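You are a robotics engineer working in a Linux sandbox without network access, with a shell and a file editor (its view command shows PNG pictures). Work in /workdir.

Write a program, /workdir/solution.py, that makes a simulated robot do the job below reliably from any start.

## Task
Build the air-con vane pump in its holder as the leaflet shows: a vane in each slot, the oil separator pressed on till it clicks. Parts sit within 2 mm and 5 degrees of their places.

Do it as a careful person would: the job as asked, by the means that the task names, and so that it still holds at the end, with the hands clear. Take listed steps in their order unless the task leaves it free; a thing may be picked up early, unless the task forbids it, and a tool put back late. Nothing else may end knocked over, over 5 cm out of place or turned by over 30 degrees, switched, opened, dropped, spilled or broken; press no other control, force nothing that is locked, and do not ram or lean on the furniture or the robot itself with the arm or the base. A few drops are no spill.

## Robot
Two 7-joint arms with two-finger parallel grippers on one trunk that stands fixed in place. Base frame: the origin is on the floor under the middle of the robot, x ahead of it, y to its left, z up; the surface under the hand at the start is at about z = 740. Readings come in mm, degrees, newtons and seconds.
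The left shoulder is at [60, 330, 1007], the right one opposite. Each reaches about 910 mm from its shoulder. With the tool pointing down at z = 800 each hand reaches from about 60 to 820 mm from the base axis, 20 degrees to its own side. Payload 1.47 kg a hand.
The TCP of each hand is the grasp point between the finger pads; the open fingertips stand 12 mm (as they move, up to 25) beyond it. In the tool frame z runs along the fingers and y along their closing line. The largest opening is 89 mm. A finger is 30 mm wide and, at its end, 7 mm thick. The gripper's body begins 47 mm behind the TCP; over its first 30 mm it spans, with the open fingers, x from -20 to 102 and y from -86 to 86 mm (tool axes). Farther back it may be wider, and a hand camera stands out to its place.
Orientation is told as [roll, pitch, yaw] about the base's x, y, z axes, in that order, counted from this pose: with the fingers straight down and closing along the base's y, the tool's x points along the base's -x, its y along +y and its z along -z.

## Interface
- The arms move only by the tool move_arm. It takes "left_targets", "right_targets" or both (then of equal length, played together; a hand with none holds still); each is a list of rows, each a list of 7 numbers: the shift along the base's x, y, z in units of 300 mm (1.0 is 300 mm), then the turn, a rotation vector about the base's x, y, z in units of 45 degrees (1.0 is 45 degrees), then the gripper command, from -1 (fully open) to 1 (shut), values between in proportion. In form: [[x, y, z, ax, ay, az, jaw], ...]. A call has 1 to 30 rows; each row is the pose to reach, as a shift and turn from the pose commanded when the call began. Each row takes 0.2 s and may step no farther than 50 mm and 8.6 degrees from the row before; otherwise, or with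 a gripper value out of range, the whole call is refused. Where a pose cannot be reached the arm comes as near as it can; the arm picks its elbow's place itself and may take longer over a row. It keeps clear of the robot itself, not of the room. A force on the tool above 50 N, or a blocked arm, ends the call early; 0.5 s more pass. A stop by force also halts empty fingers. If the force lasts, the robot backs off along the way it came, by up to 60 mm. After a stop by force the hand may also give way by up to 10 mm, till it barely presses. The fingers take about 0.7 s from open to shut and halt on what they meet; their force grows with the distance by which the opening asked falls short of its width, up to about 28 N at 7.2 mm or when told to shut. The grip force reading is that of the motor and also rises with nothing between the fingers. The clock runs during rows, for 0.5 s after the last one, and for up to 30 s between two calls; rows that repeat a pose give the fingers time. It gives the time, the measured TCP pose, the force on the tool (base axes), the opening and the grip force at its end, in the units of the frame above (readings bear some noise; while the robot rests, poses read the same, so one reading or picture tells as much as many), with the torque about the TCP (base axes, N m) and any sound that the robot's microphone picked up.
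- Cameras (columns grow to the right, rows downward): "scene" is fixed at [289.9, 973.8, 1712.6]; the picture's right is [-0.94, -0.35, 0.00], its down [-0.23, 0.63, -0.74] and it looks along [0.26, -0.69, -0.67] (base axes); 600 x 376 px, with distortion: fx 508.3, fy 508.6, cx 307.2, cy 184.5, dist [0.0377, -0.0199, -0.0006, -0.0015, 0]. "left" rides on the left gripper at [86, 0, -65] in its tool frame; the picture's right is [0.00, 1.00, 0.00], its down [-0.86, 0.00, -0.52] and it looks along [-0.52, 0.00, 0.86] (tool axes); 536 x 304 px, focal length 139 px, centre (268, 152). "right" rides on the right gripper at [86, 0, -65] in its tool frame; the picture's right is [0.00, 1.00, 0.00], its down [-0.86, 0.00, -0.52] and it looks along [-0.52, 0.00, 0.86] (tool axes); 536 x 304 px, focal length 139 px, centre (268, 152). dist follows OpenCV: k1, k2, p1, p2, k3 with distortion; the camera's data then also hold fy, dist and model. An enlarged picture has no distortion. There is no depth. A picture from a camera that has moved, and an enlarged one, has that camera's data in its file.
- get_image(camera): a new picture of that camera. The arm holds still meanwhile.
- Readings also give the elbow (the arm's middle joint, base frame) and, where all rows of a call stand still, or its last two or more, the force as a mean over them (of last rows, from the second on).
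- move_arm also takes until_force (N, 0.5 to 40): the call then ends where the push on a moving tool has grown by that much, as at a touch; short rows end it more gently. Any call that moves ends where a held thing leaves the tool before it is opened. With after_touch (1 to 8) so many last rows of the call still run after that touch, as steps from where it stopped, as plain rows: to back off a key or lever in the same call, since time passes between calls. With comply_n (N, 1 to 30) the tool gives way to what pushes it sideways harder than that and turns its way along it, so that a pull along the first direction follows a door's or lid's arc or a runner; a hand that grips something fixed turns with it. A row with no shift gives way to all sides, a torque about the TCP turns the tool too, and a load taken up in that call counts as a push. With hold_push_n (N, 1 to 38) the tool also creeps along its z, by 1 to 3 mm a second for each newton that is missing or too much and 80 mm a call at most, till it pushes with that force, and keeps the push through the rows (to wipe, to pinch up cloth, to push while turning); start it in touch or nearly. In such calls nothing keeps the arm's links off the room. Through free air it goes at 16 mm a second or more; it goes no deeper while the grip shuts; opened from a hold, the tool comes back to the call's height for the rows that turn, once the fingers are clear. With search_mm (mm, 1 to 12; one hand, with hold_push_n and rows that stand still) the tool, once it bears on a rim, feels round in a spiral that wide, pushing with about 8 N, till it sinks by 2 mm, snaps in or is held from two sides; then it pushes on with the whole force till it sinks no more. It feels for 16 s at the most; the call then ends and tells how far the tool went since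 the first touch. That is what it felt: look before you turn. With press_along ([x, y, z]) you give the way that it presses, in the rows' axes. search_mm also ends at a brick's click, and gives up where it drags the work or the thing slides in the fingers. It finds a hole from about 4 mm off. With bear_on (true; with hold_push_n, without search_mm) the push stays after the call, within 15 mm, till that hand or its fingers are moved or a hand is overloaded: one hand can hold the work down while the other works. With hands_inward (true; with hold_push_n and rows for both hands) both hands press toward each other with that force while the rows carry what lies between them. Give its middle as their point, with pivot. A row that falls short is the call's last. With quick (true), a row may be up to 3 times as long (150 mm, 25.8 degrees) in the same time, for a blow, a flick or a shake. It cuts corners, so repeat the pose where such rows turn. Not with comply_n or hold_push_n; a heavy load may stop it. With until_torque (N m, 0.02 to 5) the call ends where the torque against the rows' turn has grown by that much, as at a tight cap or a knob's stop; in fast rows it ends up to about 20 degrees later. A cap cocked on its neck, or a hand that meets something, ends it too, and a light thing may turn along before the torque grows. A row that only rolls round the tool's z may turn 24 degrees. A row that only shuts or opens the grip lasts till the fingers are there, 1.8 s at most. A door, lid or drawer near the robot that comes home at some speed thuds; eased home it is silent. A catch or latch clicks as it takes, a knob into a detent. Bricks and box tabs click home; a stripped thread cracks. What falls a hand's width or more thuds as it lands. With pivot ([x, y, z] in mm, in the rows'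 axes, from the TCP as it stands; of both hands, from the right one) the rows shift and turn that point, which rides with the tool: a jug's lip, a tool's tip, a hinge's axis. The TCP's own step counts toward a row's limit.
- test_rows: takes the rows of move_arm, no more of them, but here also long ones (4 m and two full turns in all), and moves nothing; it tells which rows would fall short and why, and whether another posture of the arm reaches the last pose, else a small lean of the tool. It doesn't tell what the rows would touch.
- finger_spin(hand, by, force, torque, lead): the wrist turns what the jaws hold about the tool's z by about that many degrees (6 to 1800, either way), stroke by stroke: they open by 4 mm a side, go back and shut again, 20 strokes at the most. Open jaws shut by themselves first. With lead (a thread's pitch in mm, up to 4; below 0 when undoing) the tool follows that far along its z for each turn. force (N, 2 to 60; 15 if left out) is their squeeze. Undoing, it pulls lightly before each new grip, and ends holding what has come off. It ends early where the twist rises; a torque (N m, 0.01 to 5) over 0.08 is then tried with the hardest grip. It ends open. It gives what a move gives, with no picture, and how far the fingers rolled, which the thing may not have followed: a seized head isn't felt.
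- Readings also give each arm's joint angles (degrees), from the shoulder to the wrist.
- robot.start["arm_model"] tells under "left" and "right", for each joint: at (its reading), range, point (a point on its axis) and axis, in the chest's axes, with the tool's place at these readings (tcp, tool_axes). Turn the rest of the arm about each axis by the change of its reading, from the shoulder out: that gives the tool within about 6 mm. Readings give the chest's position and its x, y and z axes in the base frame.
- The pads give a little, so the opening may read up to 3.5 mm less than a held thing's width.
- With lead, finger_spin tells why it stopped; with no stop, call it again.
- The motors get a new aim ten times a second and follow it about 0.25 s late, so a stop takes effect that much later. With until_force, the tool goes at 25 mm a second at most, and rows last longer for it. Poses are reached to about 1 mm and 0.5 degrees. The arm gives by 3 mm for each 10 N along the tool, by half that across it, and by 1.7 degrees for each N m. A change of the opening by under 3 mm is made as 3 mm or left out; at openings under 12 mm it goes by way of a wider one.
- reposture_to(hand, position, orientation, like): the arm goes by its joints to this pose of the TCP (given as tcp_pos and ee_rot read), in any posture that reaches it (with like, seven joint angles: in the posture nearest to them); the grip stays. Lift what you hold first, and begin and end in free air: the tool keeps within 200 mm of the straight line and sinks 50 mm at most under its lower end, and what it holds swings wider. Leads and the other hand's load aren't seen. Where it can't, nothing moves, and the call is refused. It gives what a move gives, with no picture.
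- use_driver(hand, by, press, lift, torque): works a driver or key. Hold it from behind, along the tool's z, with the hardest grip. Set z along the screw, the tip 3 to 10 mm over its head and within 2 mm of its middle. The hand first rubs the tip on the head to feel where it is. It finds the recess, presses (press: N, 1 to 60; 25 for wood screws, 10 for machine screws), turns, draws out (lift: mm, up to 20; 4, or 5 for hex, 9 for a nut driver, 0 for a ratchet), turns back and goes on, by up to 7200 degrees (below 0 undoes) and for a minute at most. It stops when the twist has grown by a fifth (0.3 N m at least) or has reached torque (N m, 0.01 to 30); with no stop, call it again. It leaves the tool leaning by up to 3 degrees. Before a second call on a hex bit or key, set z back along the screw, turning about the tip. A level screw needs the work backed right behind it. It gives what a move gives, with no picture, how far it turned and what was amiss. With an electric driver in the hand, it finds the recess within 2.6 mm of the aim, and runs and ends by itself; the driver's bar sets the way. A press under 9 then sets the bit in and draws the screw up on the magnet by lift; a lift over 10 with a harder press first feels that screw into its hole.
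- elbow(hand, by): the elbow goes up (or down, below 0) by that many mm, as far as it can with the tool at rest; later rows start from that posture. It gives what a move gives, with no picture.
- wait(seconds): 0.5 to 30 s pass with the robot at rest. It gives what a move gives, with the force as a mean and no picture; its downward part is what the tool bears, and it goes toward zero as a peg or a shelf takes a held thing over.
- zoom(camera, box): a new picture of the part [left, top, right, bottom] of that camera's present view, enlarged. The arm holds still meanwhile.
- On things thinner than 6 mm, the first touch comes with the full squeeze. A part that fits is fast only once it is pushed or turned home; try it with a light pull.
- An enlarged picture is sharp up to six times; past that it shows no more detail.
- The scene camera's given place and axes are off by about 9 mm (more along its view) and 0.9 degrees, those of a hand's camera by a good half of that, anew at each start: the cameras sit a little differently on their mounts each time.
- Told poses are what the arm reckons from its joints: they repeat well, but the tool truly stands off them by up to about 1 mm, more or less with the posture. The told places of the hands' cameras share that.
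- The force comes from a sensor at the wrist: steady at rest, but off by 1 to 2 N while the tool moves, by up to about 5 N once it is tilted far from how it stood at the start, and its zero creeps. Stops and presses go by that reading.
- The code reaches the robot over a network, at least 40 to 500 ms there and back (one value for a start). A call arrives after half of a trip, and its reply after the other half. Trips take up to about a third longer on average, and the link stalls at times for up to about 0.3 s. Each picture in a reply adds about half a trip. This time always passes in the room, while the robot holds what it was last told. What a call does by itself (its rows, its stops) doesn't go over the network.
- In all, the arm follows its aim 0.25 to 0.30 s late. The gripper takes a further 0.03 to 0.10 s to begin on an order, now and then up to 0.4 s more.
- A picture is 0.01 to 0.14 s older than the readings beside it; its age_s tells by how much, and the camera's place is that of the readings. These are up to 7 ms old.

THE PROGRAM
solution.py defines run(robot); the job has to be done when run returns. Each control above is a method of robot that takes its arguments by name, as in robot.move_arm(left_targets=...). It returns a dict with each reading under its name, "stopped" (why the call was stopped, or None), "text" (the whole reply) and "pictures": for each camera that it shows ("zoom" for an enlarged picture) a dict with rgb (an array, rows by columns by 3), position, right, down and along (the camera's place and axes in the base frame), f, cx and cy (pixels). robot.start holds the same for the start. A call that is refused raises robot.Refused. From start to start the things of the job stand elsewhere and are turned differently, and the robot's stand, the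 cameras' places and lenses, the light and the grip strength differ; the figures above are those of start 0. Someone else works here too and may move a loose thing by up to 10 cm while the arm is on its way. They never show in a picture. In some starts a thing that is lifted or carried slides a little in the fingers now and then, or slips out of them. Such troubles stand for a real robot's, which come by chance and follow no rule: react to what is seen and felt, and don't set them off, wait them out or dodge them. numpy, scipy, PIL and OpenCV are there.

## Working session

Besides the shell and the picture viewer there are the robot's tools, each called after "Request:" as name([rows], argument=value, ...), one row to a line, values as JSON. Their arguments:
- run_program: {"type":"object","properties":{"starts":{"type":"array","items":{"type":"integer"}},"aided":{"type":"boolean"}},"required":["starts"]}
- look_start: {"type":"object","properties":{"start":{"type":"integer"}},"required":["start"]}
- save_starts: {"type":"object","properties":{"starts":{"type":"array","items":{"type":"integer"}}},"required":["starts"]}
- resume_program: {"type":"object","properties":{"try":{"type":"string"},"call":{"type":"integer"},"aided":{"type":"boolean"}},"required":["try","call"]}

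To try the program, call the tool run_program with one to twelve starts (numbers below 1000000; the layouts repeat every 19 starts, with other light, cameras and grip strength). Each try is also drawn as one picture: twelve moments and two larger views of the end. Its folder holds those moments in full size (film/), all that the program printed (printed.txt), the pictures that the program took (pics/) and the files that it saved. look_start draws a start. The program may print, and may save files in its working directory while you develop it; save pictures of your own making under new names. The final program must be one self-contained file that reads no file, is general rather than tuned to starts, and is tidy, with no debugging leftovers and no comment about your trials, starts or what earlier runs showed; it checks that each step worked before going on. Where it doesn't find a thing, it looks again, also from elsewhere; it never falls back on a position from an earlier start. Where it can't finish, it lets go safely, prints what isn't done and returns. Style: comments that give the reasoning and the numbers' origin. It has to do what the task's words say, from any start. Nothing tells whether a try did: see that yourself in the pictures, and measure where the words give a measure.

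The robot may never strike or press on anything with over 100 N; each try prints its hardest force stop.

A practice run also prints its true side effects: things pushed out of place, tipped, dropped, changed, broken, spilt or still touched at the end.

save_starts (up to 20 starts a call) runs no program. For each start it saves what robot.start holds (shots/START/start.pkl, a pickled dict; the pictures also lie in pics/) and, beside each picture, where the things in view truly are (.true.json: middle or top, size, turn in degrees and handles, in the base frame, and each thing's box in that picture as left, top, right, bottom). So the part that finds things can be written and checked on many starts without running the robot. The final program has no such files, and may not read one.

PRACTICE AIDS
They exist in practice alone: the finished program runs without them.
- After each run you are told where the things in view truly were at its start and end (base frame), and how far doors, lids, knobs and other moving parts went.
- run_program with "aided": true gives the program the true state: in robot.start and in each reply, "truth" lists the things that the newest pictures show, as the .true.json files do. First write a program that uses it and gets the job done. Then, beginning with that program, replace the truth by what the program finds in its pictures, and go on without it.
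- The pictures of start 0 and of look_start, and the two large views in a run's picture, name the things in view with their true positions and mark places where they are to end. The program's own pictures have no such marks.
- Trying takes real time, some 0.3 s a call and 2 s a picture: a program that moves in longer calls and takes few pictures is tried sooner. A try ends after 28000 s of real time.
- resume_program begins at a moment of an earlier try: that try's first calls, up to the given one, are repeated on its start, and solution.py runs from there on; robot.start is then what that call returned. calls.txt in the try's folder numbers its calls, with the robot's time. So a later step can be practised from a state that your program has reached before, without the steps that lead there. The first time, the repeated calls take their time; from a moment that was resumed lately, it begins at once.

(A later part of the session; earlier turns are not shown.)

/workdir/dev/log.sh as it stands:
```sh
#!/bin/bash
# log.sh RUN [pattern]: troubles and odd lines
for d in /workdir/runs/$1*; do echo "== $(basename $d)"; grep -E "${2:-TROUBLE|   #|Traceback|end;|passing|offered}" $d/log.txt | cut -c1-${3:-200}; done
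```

Request:
run_program(starts=[83,88,96,97,98,99])

```text
start 83: the program ran to its end; ended at 2259 s after 1293 calls; force stops 0; side effects: none; picture: runs/021_start83/film.png
truly, at the start (base frame, mm): dowel pin middle [527.0, 55.0, 779.0], turned -90.0 degrees; dowel pin middle [582.0, 55.0, 779.0], turned -90.0 degrees; oval-bore cylinder middle [547.0, 187.0, 770.0], turned -144.0 degrees; slotted rotor middle [613.0, -179.0, 799.0], turned 48.0 degrees; sliding vane middle [547.0, -160.0, 770.0], turned -90.0 degrees; sliding vane middle [547.0, -198.0, 770.0], turned -90.0 degrees; sliding vane middle [547.0, -236.0, 770.0], turned -90.0 degrees; sliding vane middle [547.0, -274.0, 770.0], turned -90.0 degrees; sliding vane middle [547.0, -312.0, 770.0], turned -90.0 degrees; compressor rear plate middle [588.0, -397.0, 753.0], turned -133.0 degrees; oil separator middle [715.0, -216.0, 770.0], turned -88.0 degrees; compressor front head middle [597.0, -60.0, 776.0], turned -90.0 degrees; red work board middle [627.0, -60.0, 766.0], turned -90.0 degrees
truly, at the end (base frame, mm): dowel pin middle [559.0, -59.0, 816.0], turned -94.0 degrees; dowel pin middle [635.0, -59.0, 816.0], turned -114.0 degrees; oval-bore cylinder middle [597.0, -59.0, 816.0], turned -89.0 degrees; slotted rotor middle [597.0, -59.0, 805.0], turned 52.0 degrees; sliding vane middle [609.0, -44.0, 816.0], turned -127.0 degrees; sliding vane middle [588.0, -45.0, 816.0], turned -55.0 degrees; sliding vane middle [581.0, -64.0, 816.0], turned -163.0 degrees; sliding vane middle [597.0, -77.0, 816.0], turned -92.0 degrees; sliding vane middle [614.0, -65.0, 816.0], turned -20.0 degrees; compressor rear plate middle [597.0, -59.0, 847.0], turned -89.0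 degrees; oil separator middle [597.0, -59.0, 864.0], turned -87.0 degrees; yellow patch lead middle [555.0, 690.0, 742.0]; yellow banana plug middle [688.0, 664.0, 746.0], turned 90.0 degrees; yellow banana plug middle [688.0, 716.0, 746.0], turned 90.0 degrees
The pump is built.

start 88: the program ran to its end; ended at 3038 s after 1380 calls; force stops 0; side effects: none; picture: runs/021_start88/film.png
truly, at the start (base frame, mm): dowel pin middle [527.0, 155.0, 779.0], turned -90.0 degrees; dowel pin middle [582.0, 155.0, 779.0], turned -90.0 degrees; oval-bore cylinder middle [461.0, 64.0, 767.0], turned -60.0 degrees; slotted rotor middle [733.0, 204.0, 799.0], turned -131.0 degrees; sliding vane middle [547.0, -60.0, 770.0], turned -90.0 degrees; sliding vane middle [547.0, -98.0, 770.0], turned -90.0 degrees; sliding vane middle [547.0, -136.0, 770.0], turned -90.0 degrees; sliding vane middle [547.0, -174.0, 770.0], turned -90.0 degrees; sliding vane middle [547.0, -212.0, 770.0], turned -90.0 degrees; compressor rear plate middle [472.0, -130.0, 764.0], turned 17.0 degrees; oil separator middle [647.0, 138.0, 770.0], turned 167.0 degrees; compressor front head middle [597.0, 40.0, 776.0], turned -90.0 degrees; red work board middle [627.0, 40.0, 766.0], turned -90.0 degrees
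truly, at the end (base frame, mm): dowel pin middle [556.0, 34.0, 816.0], turned -99.0 degrees; dowel pin middle [634.0, 43.0, 816.0], turned -88.0 degrees; oval-bore cylinder middle [547.0, 22.0, 808.0], turned -65.0 degrees; slotted rotor middle [733.0, 204.0, 799.0], turned -131.0 degrees; sliding vane middle [547.0, -60.0, 770.0], turned -90.0 degrees; sliding vane middle [547.0, -98.0, 770.0], turned -90.0 degrees; sliding vane middle [547.0, -136.0, 770.0], turned -90.0 degrees; sliding vane middle [547.0, -174.0, 770.0], turned -90.0 degrees; sliding vane middle [547.0, -212.0, 770.0], turned -90.0 degrees; compressor rear plate middle [472.0, -130.0, 764.0], turned 17.0 degrees; oil separator middle [647.0, 138.0, 770.0], turned 167.0 degrees; yellow patch lead middle [555.0, 790.0, 742.0]; yellow banana plug middle [688.0, 764.0, 746.0], turned 90.0 degrees
Stopped: the cylinder couldn't be fitted.
Not fitted: cylinder, rotor, vane 1, vane 2, vane 3, vane 4, vane 5, rear plate, oil separator.

start 96: the program ran to its end; ended at 1633 s after 1014 calls; force stops 0; side effects: none; picture: runs/021_start96/film.png
truly, at the start (base frame, mm): dowel pin middle [627.0, 205.0, 779.0], turned -90.0 degrees; dowel pin middle [682.0, 205.0, 779.0], turned -90.0 degrees; oval-bore cylinder middle [735.0, 358.0, 770.0], turned 78.0 degrees; slotted rotor middle [844.0, 243.0, 799.0], turned 30.0 degrees; sliding vane middle [647.0, -10.0, 770.0], turned -90.0 degrees; sliding vane middle [647.0, -48.0, 770.0], turned -90.0 degrees; sliding vane middle [647.0, -86.0, 770.0], turned -90.0 degrees; sliding vane middle [647.0, -124.0, 770.0], turned -90.0 degrees; sliding vane middle [647.0, -162.0, 770.0], turned -90.0 degrees; compressor rear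 plate middle [819.0, -8.0, 765.0], turned -149.0 degrees; oil separator middle [614.0, -252.0, 758.0], turned 45.0 degrees
truly, at the end (base frame, mm): dowel pin middle [659.0, 90.0, 816.0], turned -105.0 degrees; dowel pin middle [735.0, 90.0, 816.0], turned -32.0 degrees; oval-bore cylinder middle [697.0, 90.0, 816.0], turned 90.0 degrees; slotted rotor middle [697.0, 91.0, 805.0], turned -17.0 degrees; sliding vane middle [713.0, 86.0, 816.0], turned -17.0 degrees; sliding vane middle [707.0, 105.0, 816.0], turned -125.0 degrees; sliding vane middle [687.0, 104.0, 816.0], turned -53.0 degrees; sliding vane middle [680.0, 85.0, 816.0], turned -161.0 degrees; sliding vane middle [682.0, 6.0, 770.0], turned -87.0 degrees; compressor rear plate middle [819.0, -8.0, 765.0], turned -149.0 degrees; oil separator middle [614.0, -252.0, 758.0], turned 45.0 degrees
Stopped: the vane 5 couldn't be fitted.
Not fitted: vane 5, rear plate, oil separator.

start 97: the program ran to its end; ended at 1236 s after 700 calls; force stops 0; side effects: none; picture: runs/021_start97/film.png
truly, at the start (base frame, mm): dowel pin middle [527.0, 205.0, 779.0], turned -90.0 degrees; dowel pin middle [582.0, 205.0, 779.0], turned -90.0 degrees; oval-bore cylinder middle [469.0, 128.0, 768.0], turned 27.0 degrees; slotted rotor middle [747.0, 177.0, 799.0], turned -129.0 degrees; sliding vane middle [547.0, -10.0, 770.0], turned -90.0 degrees; sliding vane middle [547.0, -48.0, 770.0], turned -90.0 degrees; sliding vane middle [547.0, -86.0, 770.0], turned -90.0 degrees; sliding vane middle [547.0, -124.0, 770.0], turned -90.0 degrees; sliding vane middle [547.0, -162.0, 770.0], turned -90.0 degrees; compressor rear plate middle [474.0, -192.0, 763.0], turned 173.0 degrees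; oil separator middle [666.0, -200.0, 765.0], turned 28.0 degrees; compressor front head middle [597.0, 90.0, 776.0], turned -90.0 degrees; red work board middle [627.0, 90.0, 766.0], turned -90.0 degrees
truly, at the end (base frame, mm): dowel pin middle [527.0, 205.0, 779.0], turned -90.0 degrees; dowel pin middle [596.0, 176.0, 779.0], turned -93.0 degrees; oval-bore cylinder middle [469.0, 128.0, 768.0], turned 27.0 degrees; slotted rotor middle [747.0, 177.0, 799.0], turned -129.0 degrees; sliding vane middle [547.0, -10.0, 770.0], turned -90.0 degrees; sliding vane middle [547.0, -48.0, 770.0], turned -90.0 degrees; sliding vane middle [547.0, -86.0, 770.0], turned -90.0 degrees; sliding vane middle [547.0, -124.0, 770.0], turned -90.0 degrees; sliding vane middle [547.0, -162.0, 770.0], turned -90.0 degrees; compressor rear plate middle [474.0, -192.0, 763.0], turned 173.0 degrees; oil separator middle [666.0, -200.0, 765.0], turned 28.0 degrees; yellow patch lead middle [555.0, 840.0, 742.0]
Stopped: the dowel pin 1 couldn't be fitted.
Not fitted: dowel pin 1, dowel pin 2, cylinder, rotor, vane 1, vane 2, vane 3, vane 4, vane 5, rear plate, oil separator.

start 98: the program ran to its end; ended at 2085 s after 1033 calls; force stops 0; side effects: none; picture: runs/021_start98/film.png
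truly, at the start (base frame, mm): dowel pin middle [577.0, 155.0, 779.0], turned -90.0 degrees; dowel pin middle [632.0, 155.0, 779.0], turned -90.0 degrees; oval-bore cylinder middle [647.0, 245.0, 770.0], turned 168.0 degrees; slotted rotor middle [782.0, 142.0, 799.0], turned -144.0 degrees; sliding vane middle [597.0, -60.0, 770.0], turned -90.0 degrees; sliding vane middle [597.0, -98.0, 770.0], turned -90.0 degrees; sliding vane middle [597.0, -136.0, 770.0], turned -90.0 degrees; sliding vane middle [597.0, -174.0, 770.0], turned -90.0 degrees; sliding vane middle [597.0, -212.0, 770.0], turned -90.0 degrees; compressor rear plate middle [524.0, -123.0, 764.0], turned -167.0 degrees; oil separator middle [617.0, -275.0, 758.0], turned -49.0 degrees; compressor front head middle [647.0, 40.0, 776.0], turned -90.0 degrees; red work board middle [677.0, 40.0, 766.0], turned -90.0 degrees
truly, at the end (base frame, mm): dowel pin middle [609.0, 41.0, 816.0], turned -137.0 degrees; dowel pin middle [685.0, 39.0, 816.0], turned -107.0 degrees; oval-bore cylinder middle [647.0, 40.0, 816.0], turned -91.0 degrees; slotted rotor middle [647.0, 40.0, 805.0], turned -164.0 degrees; sliding vane middle [623.0, 39.0, 836.0], turned -150.0 degrees; sliding vane middle [597.0, -98.0, 770.0], turned -90.0 degrees; sliding vane middle [597.0, -136.0, 770.0], turned -90.0 degrees; sliding vane middle [597.0, -174.0, 770.0], turned -90.0 degrees; sliding vane middle [597.0, -212.0, 770.0], turned -90.0 degrees; compressor rear plate middle [523.0, -123.0, 764.0], turned -167.0 degrees; oil separator middle [617.0, -275.0, 758.0], turned -49.0 degrees; yellow patch lead middle [605.0, 790.0, 742.0]
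Stopped: the vane 1 couldn't be fitted.
Not fitted: vane 1, vane 2, vane 3, vane 4, vane 5, rear plate, oil separator.

start 99: the program ran to its end; ended at 723 s after 429 calls; force stops 0; side effects: none; picture: runs/021_start99/film.png
truly, at the start (base frame, mm): dowel pin middle [627.0, 205.0, 779.0], turned -90.0 degrees; dowel pin middle [682.0, 205.0, 779.0], turned -90.0 degrees; oval-bore cylinder middle [556.0, 34.0, 766.0], turned -137.0 degrees; slotted rotor middle [564.0, 267.0, 787.0], turned -141.0 degrees; sliding vane middle [647.0, -10.0, 770.0], turned -90.0 degrees; sliding vane middle [647.0, -48.0, 770.0], turned -90.0 degrees; sliding vane middle [647.0, -86.0, 770.0], turned -90.0 degrees; sliding vane middle [647.0, -124.0, 770.0], turned -90.0 degrees; sliding vane middle [647.0, -162.0, 770.0], turned -90.0 degrees; compressor rear plate middle [730.0, -77.0, 765.0], turned -66.0 degrees; oil separator middle [645.0, -212.0, 758.0], turned -56.0 degrees; compressor front head middle [697.0, 90.0, 776.0], turned -90.0 degrees
truly, at the end (base frame, mm): dowel pin middle [660.0, 90.0, 816.0], turned -84.0 degrees; dowel pin middle [736.0, 91.0, 816.0], turned -88.0 degrees; oval-bore cylinder middle [698.0, 90.0, 816.0], turned -89.0 degrees; slotted rotor middle [650.0, 152.0, 777.0], turned -67.0 degrees; sliding vane middle [647.0, -10.0, 770.0], turned -90.0 degrees; sliding vane middle [647.0, -48.0, 770.0], turned -90.0 degrees; sliding vane middle [647.0, -86.0, 770.0], turned -90.0 degrees; sliding vane middle [647.0, -124.0, 770.0], turned -90.0 degrees; sliding vane middle [647.0, -162.0, 770.0], turned -90.0 degrees; compressor rear plate middle [730.0, -77.0, 765.0], turned -66.0 degrees; oil separator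 middle [645.0, -212.0, 758.0], turned -56.0 degrees
Stopped: the rotor couldn't be fitted.
Not fitted: rotor, vane 1, vane 2, vane 3, vane 4, vane 5, rear plate, oil separator.
```

```bash
cd /workdir; dev/log.sh 021 "TROUBLE|Traceback|end;|passing|offered|leant|blocked|DROP|drag|on it|\] measure|\] plan" 150 > /tmp/l.txt; awk '/^==/{print; p=0} /DROP/{p=1;n=0} p&&n<34{print;n++}' /tmp/l.txt | awk '/start83/{p=1} /start88/{p=0} p' | cut -c1-150 | head -110
```

```text
== 021_start83
[585s c344 v58] DROP rotor 0.32 [ 11.26 -87.3   62.39]
[588s c346 v58] TROUBLE the rotor has slipped out of the fingers
[604s c356 v61] measure rotor [ 609.75 -149.03  751.99] [ 0.   -0.   51.22] 0.77
[604s c356 v61] plan rotor right [  0.     0.   104.16] 0.00 0 14
[610s c359 v62] measure rotor [ 609.2  -149.01  752.07] [-0.    0.   51.74] 0.72
[644s c383 v65] plan vane 1 right [ 7.5  -0.   48.75] 0.00 16 4
[655s c386 v66] measure vane 1 [ 547.39 -159.87  751.94] [-0.03  0.67 90.64] 0.92
[703s c417 v69] plan vane 2 right [ 7.5  -0.   48.75] 0.00 16 4
[712s c420 v70] measure vane 2 [ 547.23 -197.79  751.95] [ 0.    0.83 90.43] 0.92
[796s c478 v76] plan vane 3 right [-6.    0.   48.75] 0.00 24 4
[803s c481 v77] measure vane 3 [ 547.34 -235.8   751.96] [ 0.13  0.74 90.54] 0.83
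[819s c492 v77] DROP vane 3 0.28 [ -39.79 -123.51   67.78]
[821s c494 v77] TROUBLE the vane 3 has slipped out of the fingers
[828s c499 v78] measure vane 3 [ 547.85 -236.05  752.05] [ 1.07 -0.3  90.15] 0.48
[844s c508 v81] measure vane 3 [ 589.27 -127.7   755.86] [81.38 57.61 70.51] 0.84
[844s c508 v81] FORCED drag
[844s c508 v81] drag right 28.00 [ -8.34 -47.27   0.  ]
[862s c511 v81] on it [ 0.29 -0.14 -0.91 -0.04  0.14  0.1 ]
[866s c512 v81] dragged [ -7.71 -46.44  -1.21   0.14   0.04   0.2 ] [0.  0.8 3.5]
[867s c513 v81] TROUBLE no hand can take the vane 3 as it lies
[877s c519 v82] measure vane 3 [ 581.71 -173.09  753.83] [73.62 62.05 62.05] 0.82
[877s c519 v82] plan vane 3 right [-0.  23.6  3. ] 90.00 0 15
[882s c522 v83] measure vane 3 [ 583.5  -172.85  753.94] [73.65 61.99 61.99] 0.71
[891s c528 v83] passing [ 6.    0.   48.75] 0.00 44.95 44.95
[906s c530 v83] TROUBLE the vane 3 has slipped out of the fingers
[914s c535 v84] measure vane 3 [ 547.56 -236.96  752.05] [ 0.88  0.14 90.09] 0.45
[936s c548 v87] measure vane 3 [486.91 -52.9  757.13] [ 24.51 113.31 101.14] 0.85
[936s c548 v87] plan vane 3 right [-0.97 22.77  1.22] 94.48 0 15
[941s c551 v88] measure vane 3 [488.36 -52.   756.08] [ 23.55 111.23 102.62] 0.79
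[950s c557 v88] TROUBLE the fingers didn't shut on the vane 3
[958s c563 v89] measure vane 3 [ 547.58 -236.47  752.1 ] [ 0.14  0.97 89.78] 0.84
[958s c563 v89] plan vane 3 right [ 6.    0.   48.75] 0.00 24 4
[968s c566 v90] measure vane 3 [ 547.99 -236.54  752.13] [ 0.42  0.69 90.07] 0.59
[979s c575 v90] TROUBLE the fingers didn't shut on the vane 3
[987s c581 v91] measure vane 3 [ 548.18 -236.7   752.18] [ 0.99 -0.04 90.2 ] 0.47
[1006s c591 v94] measure vane 3 [494.8  -57.83 753.89] [ 29.56 110.42 110.42] 0.95
[1006s c591 v94] plan vane 3 right [12.   22.86 17.75] 90.00 0 35.50
[1022s c595 v95] measure vane 3 [494.92 -57.33 753.93] [ 29.75 110.28 110.28] 0.96
[1032s c601 v95] TROUBLE the vane 3 can't change hands as it is held
[1051s c611 v96] measure vane 3 [423.3    5.42 741.87] [ 87.72 -23.66 -23.66] 0.84
[1051s c611 v96] plan vane 3 right [ 0.   23.56  3.  ] 90.00 0 15
[1056s c614 v97] measure vane 3 [424.1    6.47 741.87] [ 87.74 -23.58 -23.58] 0.85
[1066s c620 v97] passing [ 6.    0.   48.75] 0.00 45.05 45.05
[1092s c628 v99] offered [ 0.7  -0.17 -1.02 -0.26  0.5  -0.05] 0.82
[1157s c672 v102] plan vane 4 right [-6.    0.   48.75] 0.00 14 4
[1190s c688 v103] DROP vane 4 0.61 [-18.56 -84.33  67.5 ]
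[1192s c690 v103] TROUBLE the vane 4 has slipped out of the fingers
[1199s c695 v104] measure vane 4 [ 547.81 -274.54  752.05] [-0.08  0.83 89.86] 0.45
[1215s c703 v107] measure vane 4 [ 586.21 -143.29  757.4 ] [77.79 72.04 81.46] 0.82
[1215s c703 v107] FORCED drag
[1215s c703 v107] drag right 0.00 [ -6.95 -39.39   0.  ]
[1231s c706 v107] on it [ 0.93 -1.23 -1.08  0.    0.   -0.3 ]
[1234s c707 v107] dragged [ -4.97 -39.23  -1.48   0.18  -0.13  -0.3 ] [-1.1  1.   4.7]
[1236s c708 v107] TROUBLE no hand can take the vane 4 as it lies
[1246s c714 v108] measure vane 4 [ 581.4  -181.1   759.09] [72.16 80.94 70.23] 0.84
[1246s c714 v108] plan vane 4 right [ 0.04 18.72  0.16] 98.61 0 15
[1250s c717 v109] measure vane 4 [ 580.56 -180.94  754.  ] [65.77 74.49 74.49] 0.82
[1260s c723 v109] passing [-7.5   0.   48.75] 0.00 45.00 45.00
[1286s c734 v111] offered [-2.71 -0.05 -1.34  1.15 -0.56  0.05] 0.69
[1342s c766 v114] plan vane 5 right [-6.    0.   48.75] 0.00 24 4
[1365s c773 v115] measure vane 5 [ 547.06 -311.53  751.94] [ 0.22  0.63 90.58] 0.87
[1381s c784 v115] TROUBLE the vane 5 has slipped out of the fingers
[1387s c789 v116] measure vane 5 [ 548.05 -312.44  752.03] [-0.38  0.84 89.88] 0.45
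[1491s c850 v136] TROUBLE the vane 5 isn't to be seen
[1498s c854 v137] measure vane 5 [ 548.47 -311.89  752.09] [ 0.16 -0.32 90.29] 0.79
[1498s c854 v137] plan vane 5 right [-6.    0.   48.75] 0.00 24 4
[1511s c857 v138] measure vane 5 [ 547.91 -312.65  752.13] [ 0.76  0.72 89.98] 0.55
[1523s c866 v138] TROUBLE the fingers didn't shut on the vane 5
[1531s c872 v139] measure vane 5 [ 547.97 -312.41  752.18] [ 0.05  0.43 89.93] 0.40
[1638s c934 v159] TROUBLE the vane 5 isn't to be seen
[1646s c938 v160] measure vane 5 [ 548.33 -312.6   752.21] [ 0.04 -0.7  90.11] 0.81
[1646s c938 v160] plan vane 5 right [-6.    0.   48.75] 0.00 24 4
[1659s c941 v161] measure vane 5 [ 546.96 -311.93  752.27] [-0.13 -0.05 89.59] 0.53
[1671s c950 v161] TROUBLE the fingers didn't shut on the vane 5
[1679s c956 v162] measure vane 5 [ 547.77 -312.69  752.29] [-0.24  0.59 90.05] 0.42
[1790s c1020 v182] TROUBLE the vane 5 isn't to be seen
[1796s c1024 v183] measure vane 5 [ 548.57 -312.04  752.32] [-0.   -0.84 90.2 ] 0.78
[1796s c1024 v183] plan vane 5 right [-6.    0.   48.75] 0.00 24 4
[1810s c1027 v184] measure vane 5 [ 547.94 -312.63  752.33] [ 0.28  0.3  90.05] 0.48
```

```bash
cd /workdir && ls && wc -l src/*.py && cat dev/build.sh dev/log.sh dev/dbg.py dev/stress.py
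```

```text
__pycache__
dev
pics
runs
shots
solution.py
src
src_v1
src_v2
src_v3
start0
   363 src/a_geometry.py
   258 src/b_vision.py
   266 src/c_arm.py
   140 src/d_find.py
   294 src/e_plan.py
   327 src/f_bench.py
   524 src/g_job.py
  2172 total
#!/bin/sh
# dev/build.sh [extra files...]: concatenates the sources into solution.py
cd /workdir && cat src/*.py "$@" > solution.py && python3 -m py_compile solution.py
#!/bin/bash
# log.sh RUN [pattern]: troubles and odd lines
for d in /workdir/runs/$1*; do echo "== $(basename $d)"; grep -E "${2:-TROUBLE|   #|Traceback|end;|passing|offered}" $d/log.txt | cut -c1-${3:-200}; done


# ======== debug hooks (never in the final program) ========
import pickle as _pk, time as _tm, sys as _sys, os as _os
np.set_printoptions(precision=2, suppress=True, linewidth=220)
_LOG = []
_F = open('log.txt', 'w')
_J = open('joints.txt', 'w')
_T = [0.0, 0]
def _fmt(w):
    if isinstance(w, (float, np.floating)): return f'{w:.2f}'
    if isinstance(w, tuple): return '(' + ' '.join(_fmt(x) for x in w) + ')'
    return str(w).replace('\n', ' | ')
def note(*words):
    print(f'[{_T[0]:.0f}s c{_T[1]} v{len(_LOG) - 1}]', *[_fmt(w) for w in words], file=_F, flush=True)
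_vi = View.__init__
def _vinit(s, picture, arm):
    _vi(s, picture, arm); s.idx = len(_LOG)
    _LOG.append(dict(pic=picture, side=arm.side, tool=arm.tool, gap=arm.gap, mount=arm.mount, cast=arm.cast, fits=[], call=_T[1]))
View.__init__ = _vinit
_rf = refine
_NAMES = {v: k for k, v in list(globals().items()) if isinstance(v, Shape)}
def refine(views, things, sigma, others=(), **k):
    before = [(_NAMES.get(t.shape), t.pose) for t in things]
    fr, sh = _rf(views, things, sigma, others, **k)
    for v in views:
        _LOG[v.idx]['tool2'] = v.tool
        _LOG[v.idx]['fits'].append(dict(before=before, after=fr, share=sh, others=[(_NAMES.get(t.shape), t.pose) for t in others if t not in things and t.shape in _NAMES]))
    return fr, sh
class _Rob:
    def __init__(s, r): s.r = r; s.start = r.start; s.Refused = r.Refused
    def __getattr__(s, n):
        f = getattr(s.r, n)
        def call(**k):
            rep = f(**k); _T[1] += 1; _T[0] = rep.get('time', _T[0])
            if 'right_elbow' in rep:
                _ELB.append(rep['right_elbow'][1])
                print(_T[1], n, *[np.round(rep[f'{a}_{b}']).astype(int).tolist() for a in ('left', 'right') for b in ('tcp_pos', 'joint angles', 'elbow')], file=_J, flush=True)
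            if n != 'zoom':
                extra = [l for l in rep['text'].split('\n') if not l.startswith(('left_', 'right_', 'time', 'chest', 'stops so far'))]
                extra = [l for l in extra if 'joints allow a turn' not in l and 'changed by as much' not in l]
                if ''.join(extra).strip(): note('   #', n, ' '.join(extra)[:260])
            if 'truth' in rep and n == 'zoom': _TRUTH.append((len(_LOG), rep['truth']))
            return rep
        return call
_ELB = []; _TRUTH = []
_run = run
def run(robot):
    t0 = _tm.process_time()
    try:
        _run(_Rob(robot))
    except Exception:
        import traceback; note(traceback.format_exc()); print(traceback.format_exc()[-160:])
    finally:
        note('end; cpu', _tm.process_time() - t0, 'elbow min y', min(_ELB))
        _pk.dump(_LOG, open('log.pkl', 'wb')); _pk.dump(_TRUTH, open('truth.pkl', 'wb'))


# ======== stress harness: drops parts on purpose (never in the final program) ========
_S = {}
_put = Job.put
def _sput(self, arm, doubt):
    if not _S:
        rng = np.random.default_rng(int(self.robot.start['pictures']['scene']['rgb'].sum()) % 100000)
        _S.update(rng=rng, drop={self.pins[rng.integers(2)], *rng.choice(self.vanes, 2, replace=False),
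                                 [self.cylinder, self.rotor, self.plate, self.separator][rng.integers(4)]}, force=set())
    part, rng = arm.held, _S['rng']
    if part in _S['drop']:
        _S['drop'].discard(part)
        plan = self.plan_held(arm)
        hover = raised(plan.goal, PLACES[part.shape][1] + 29) @ plan.grasp
        way = arm.sweep(arm.aim, hover)
        u = rng.uniform(0.15, 0.8)
        tool = way[int(u * len(way))]
        self.travel(arm, raised(tool, max(-self.headroom(arm, tool), 0)))
        note("DROP", part.name, u, apply(inverse(self.site), part.pose[:3, 3]))
        arm.open_to(opening(arm.width)); arm.open_to(0)
        if part.shape in SMALL and rng.random() < 0.6: _S['force'].add(part)
        arm.check_grip()
    return _put(self, arm, doubt)
Job.put = _sput
_fl = Planner.for_lying
def _sfl(self):
    if self.part in _S.get('force', ()):
        _S['force'].discard(self.part); note("FORCED drag")
        return None
    return _fl(self)
Planner.for_lying = _sfl
```

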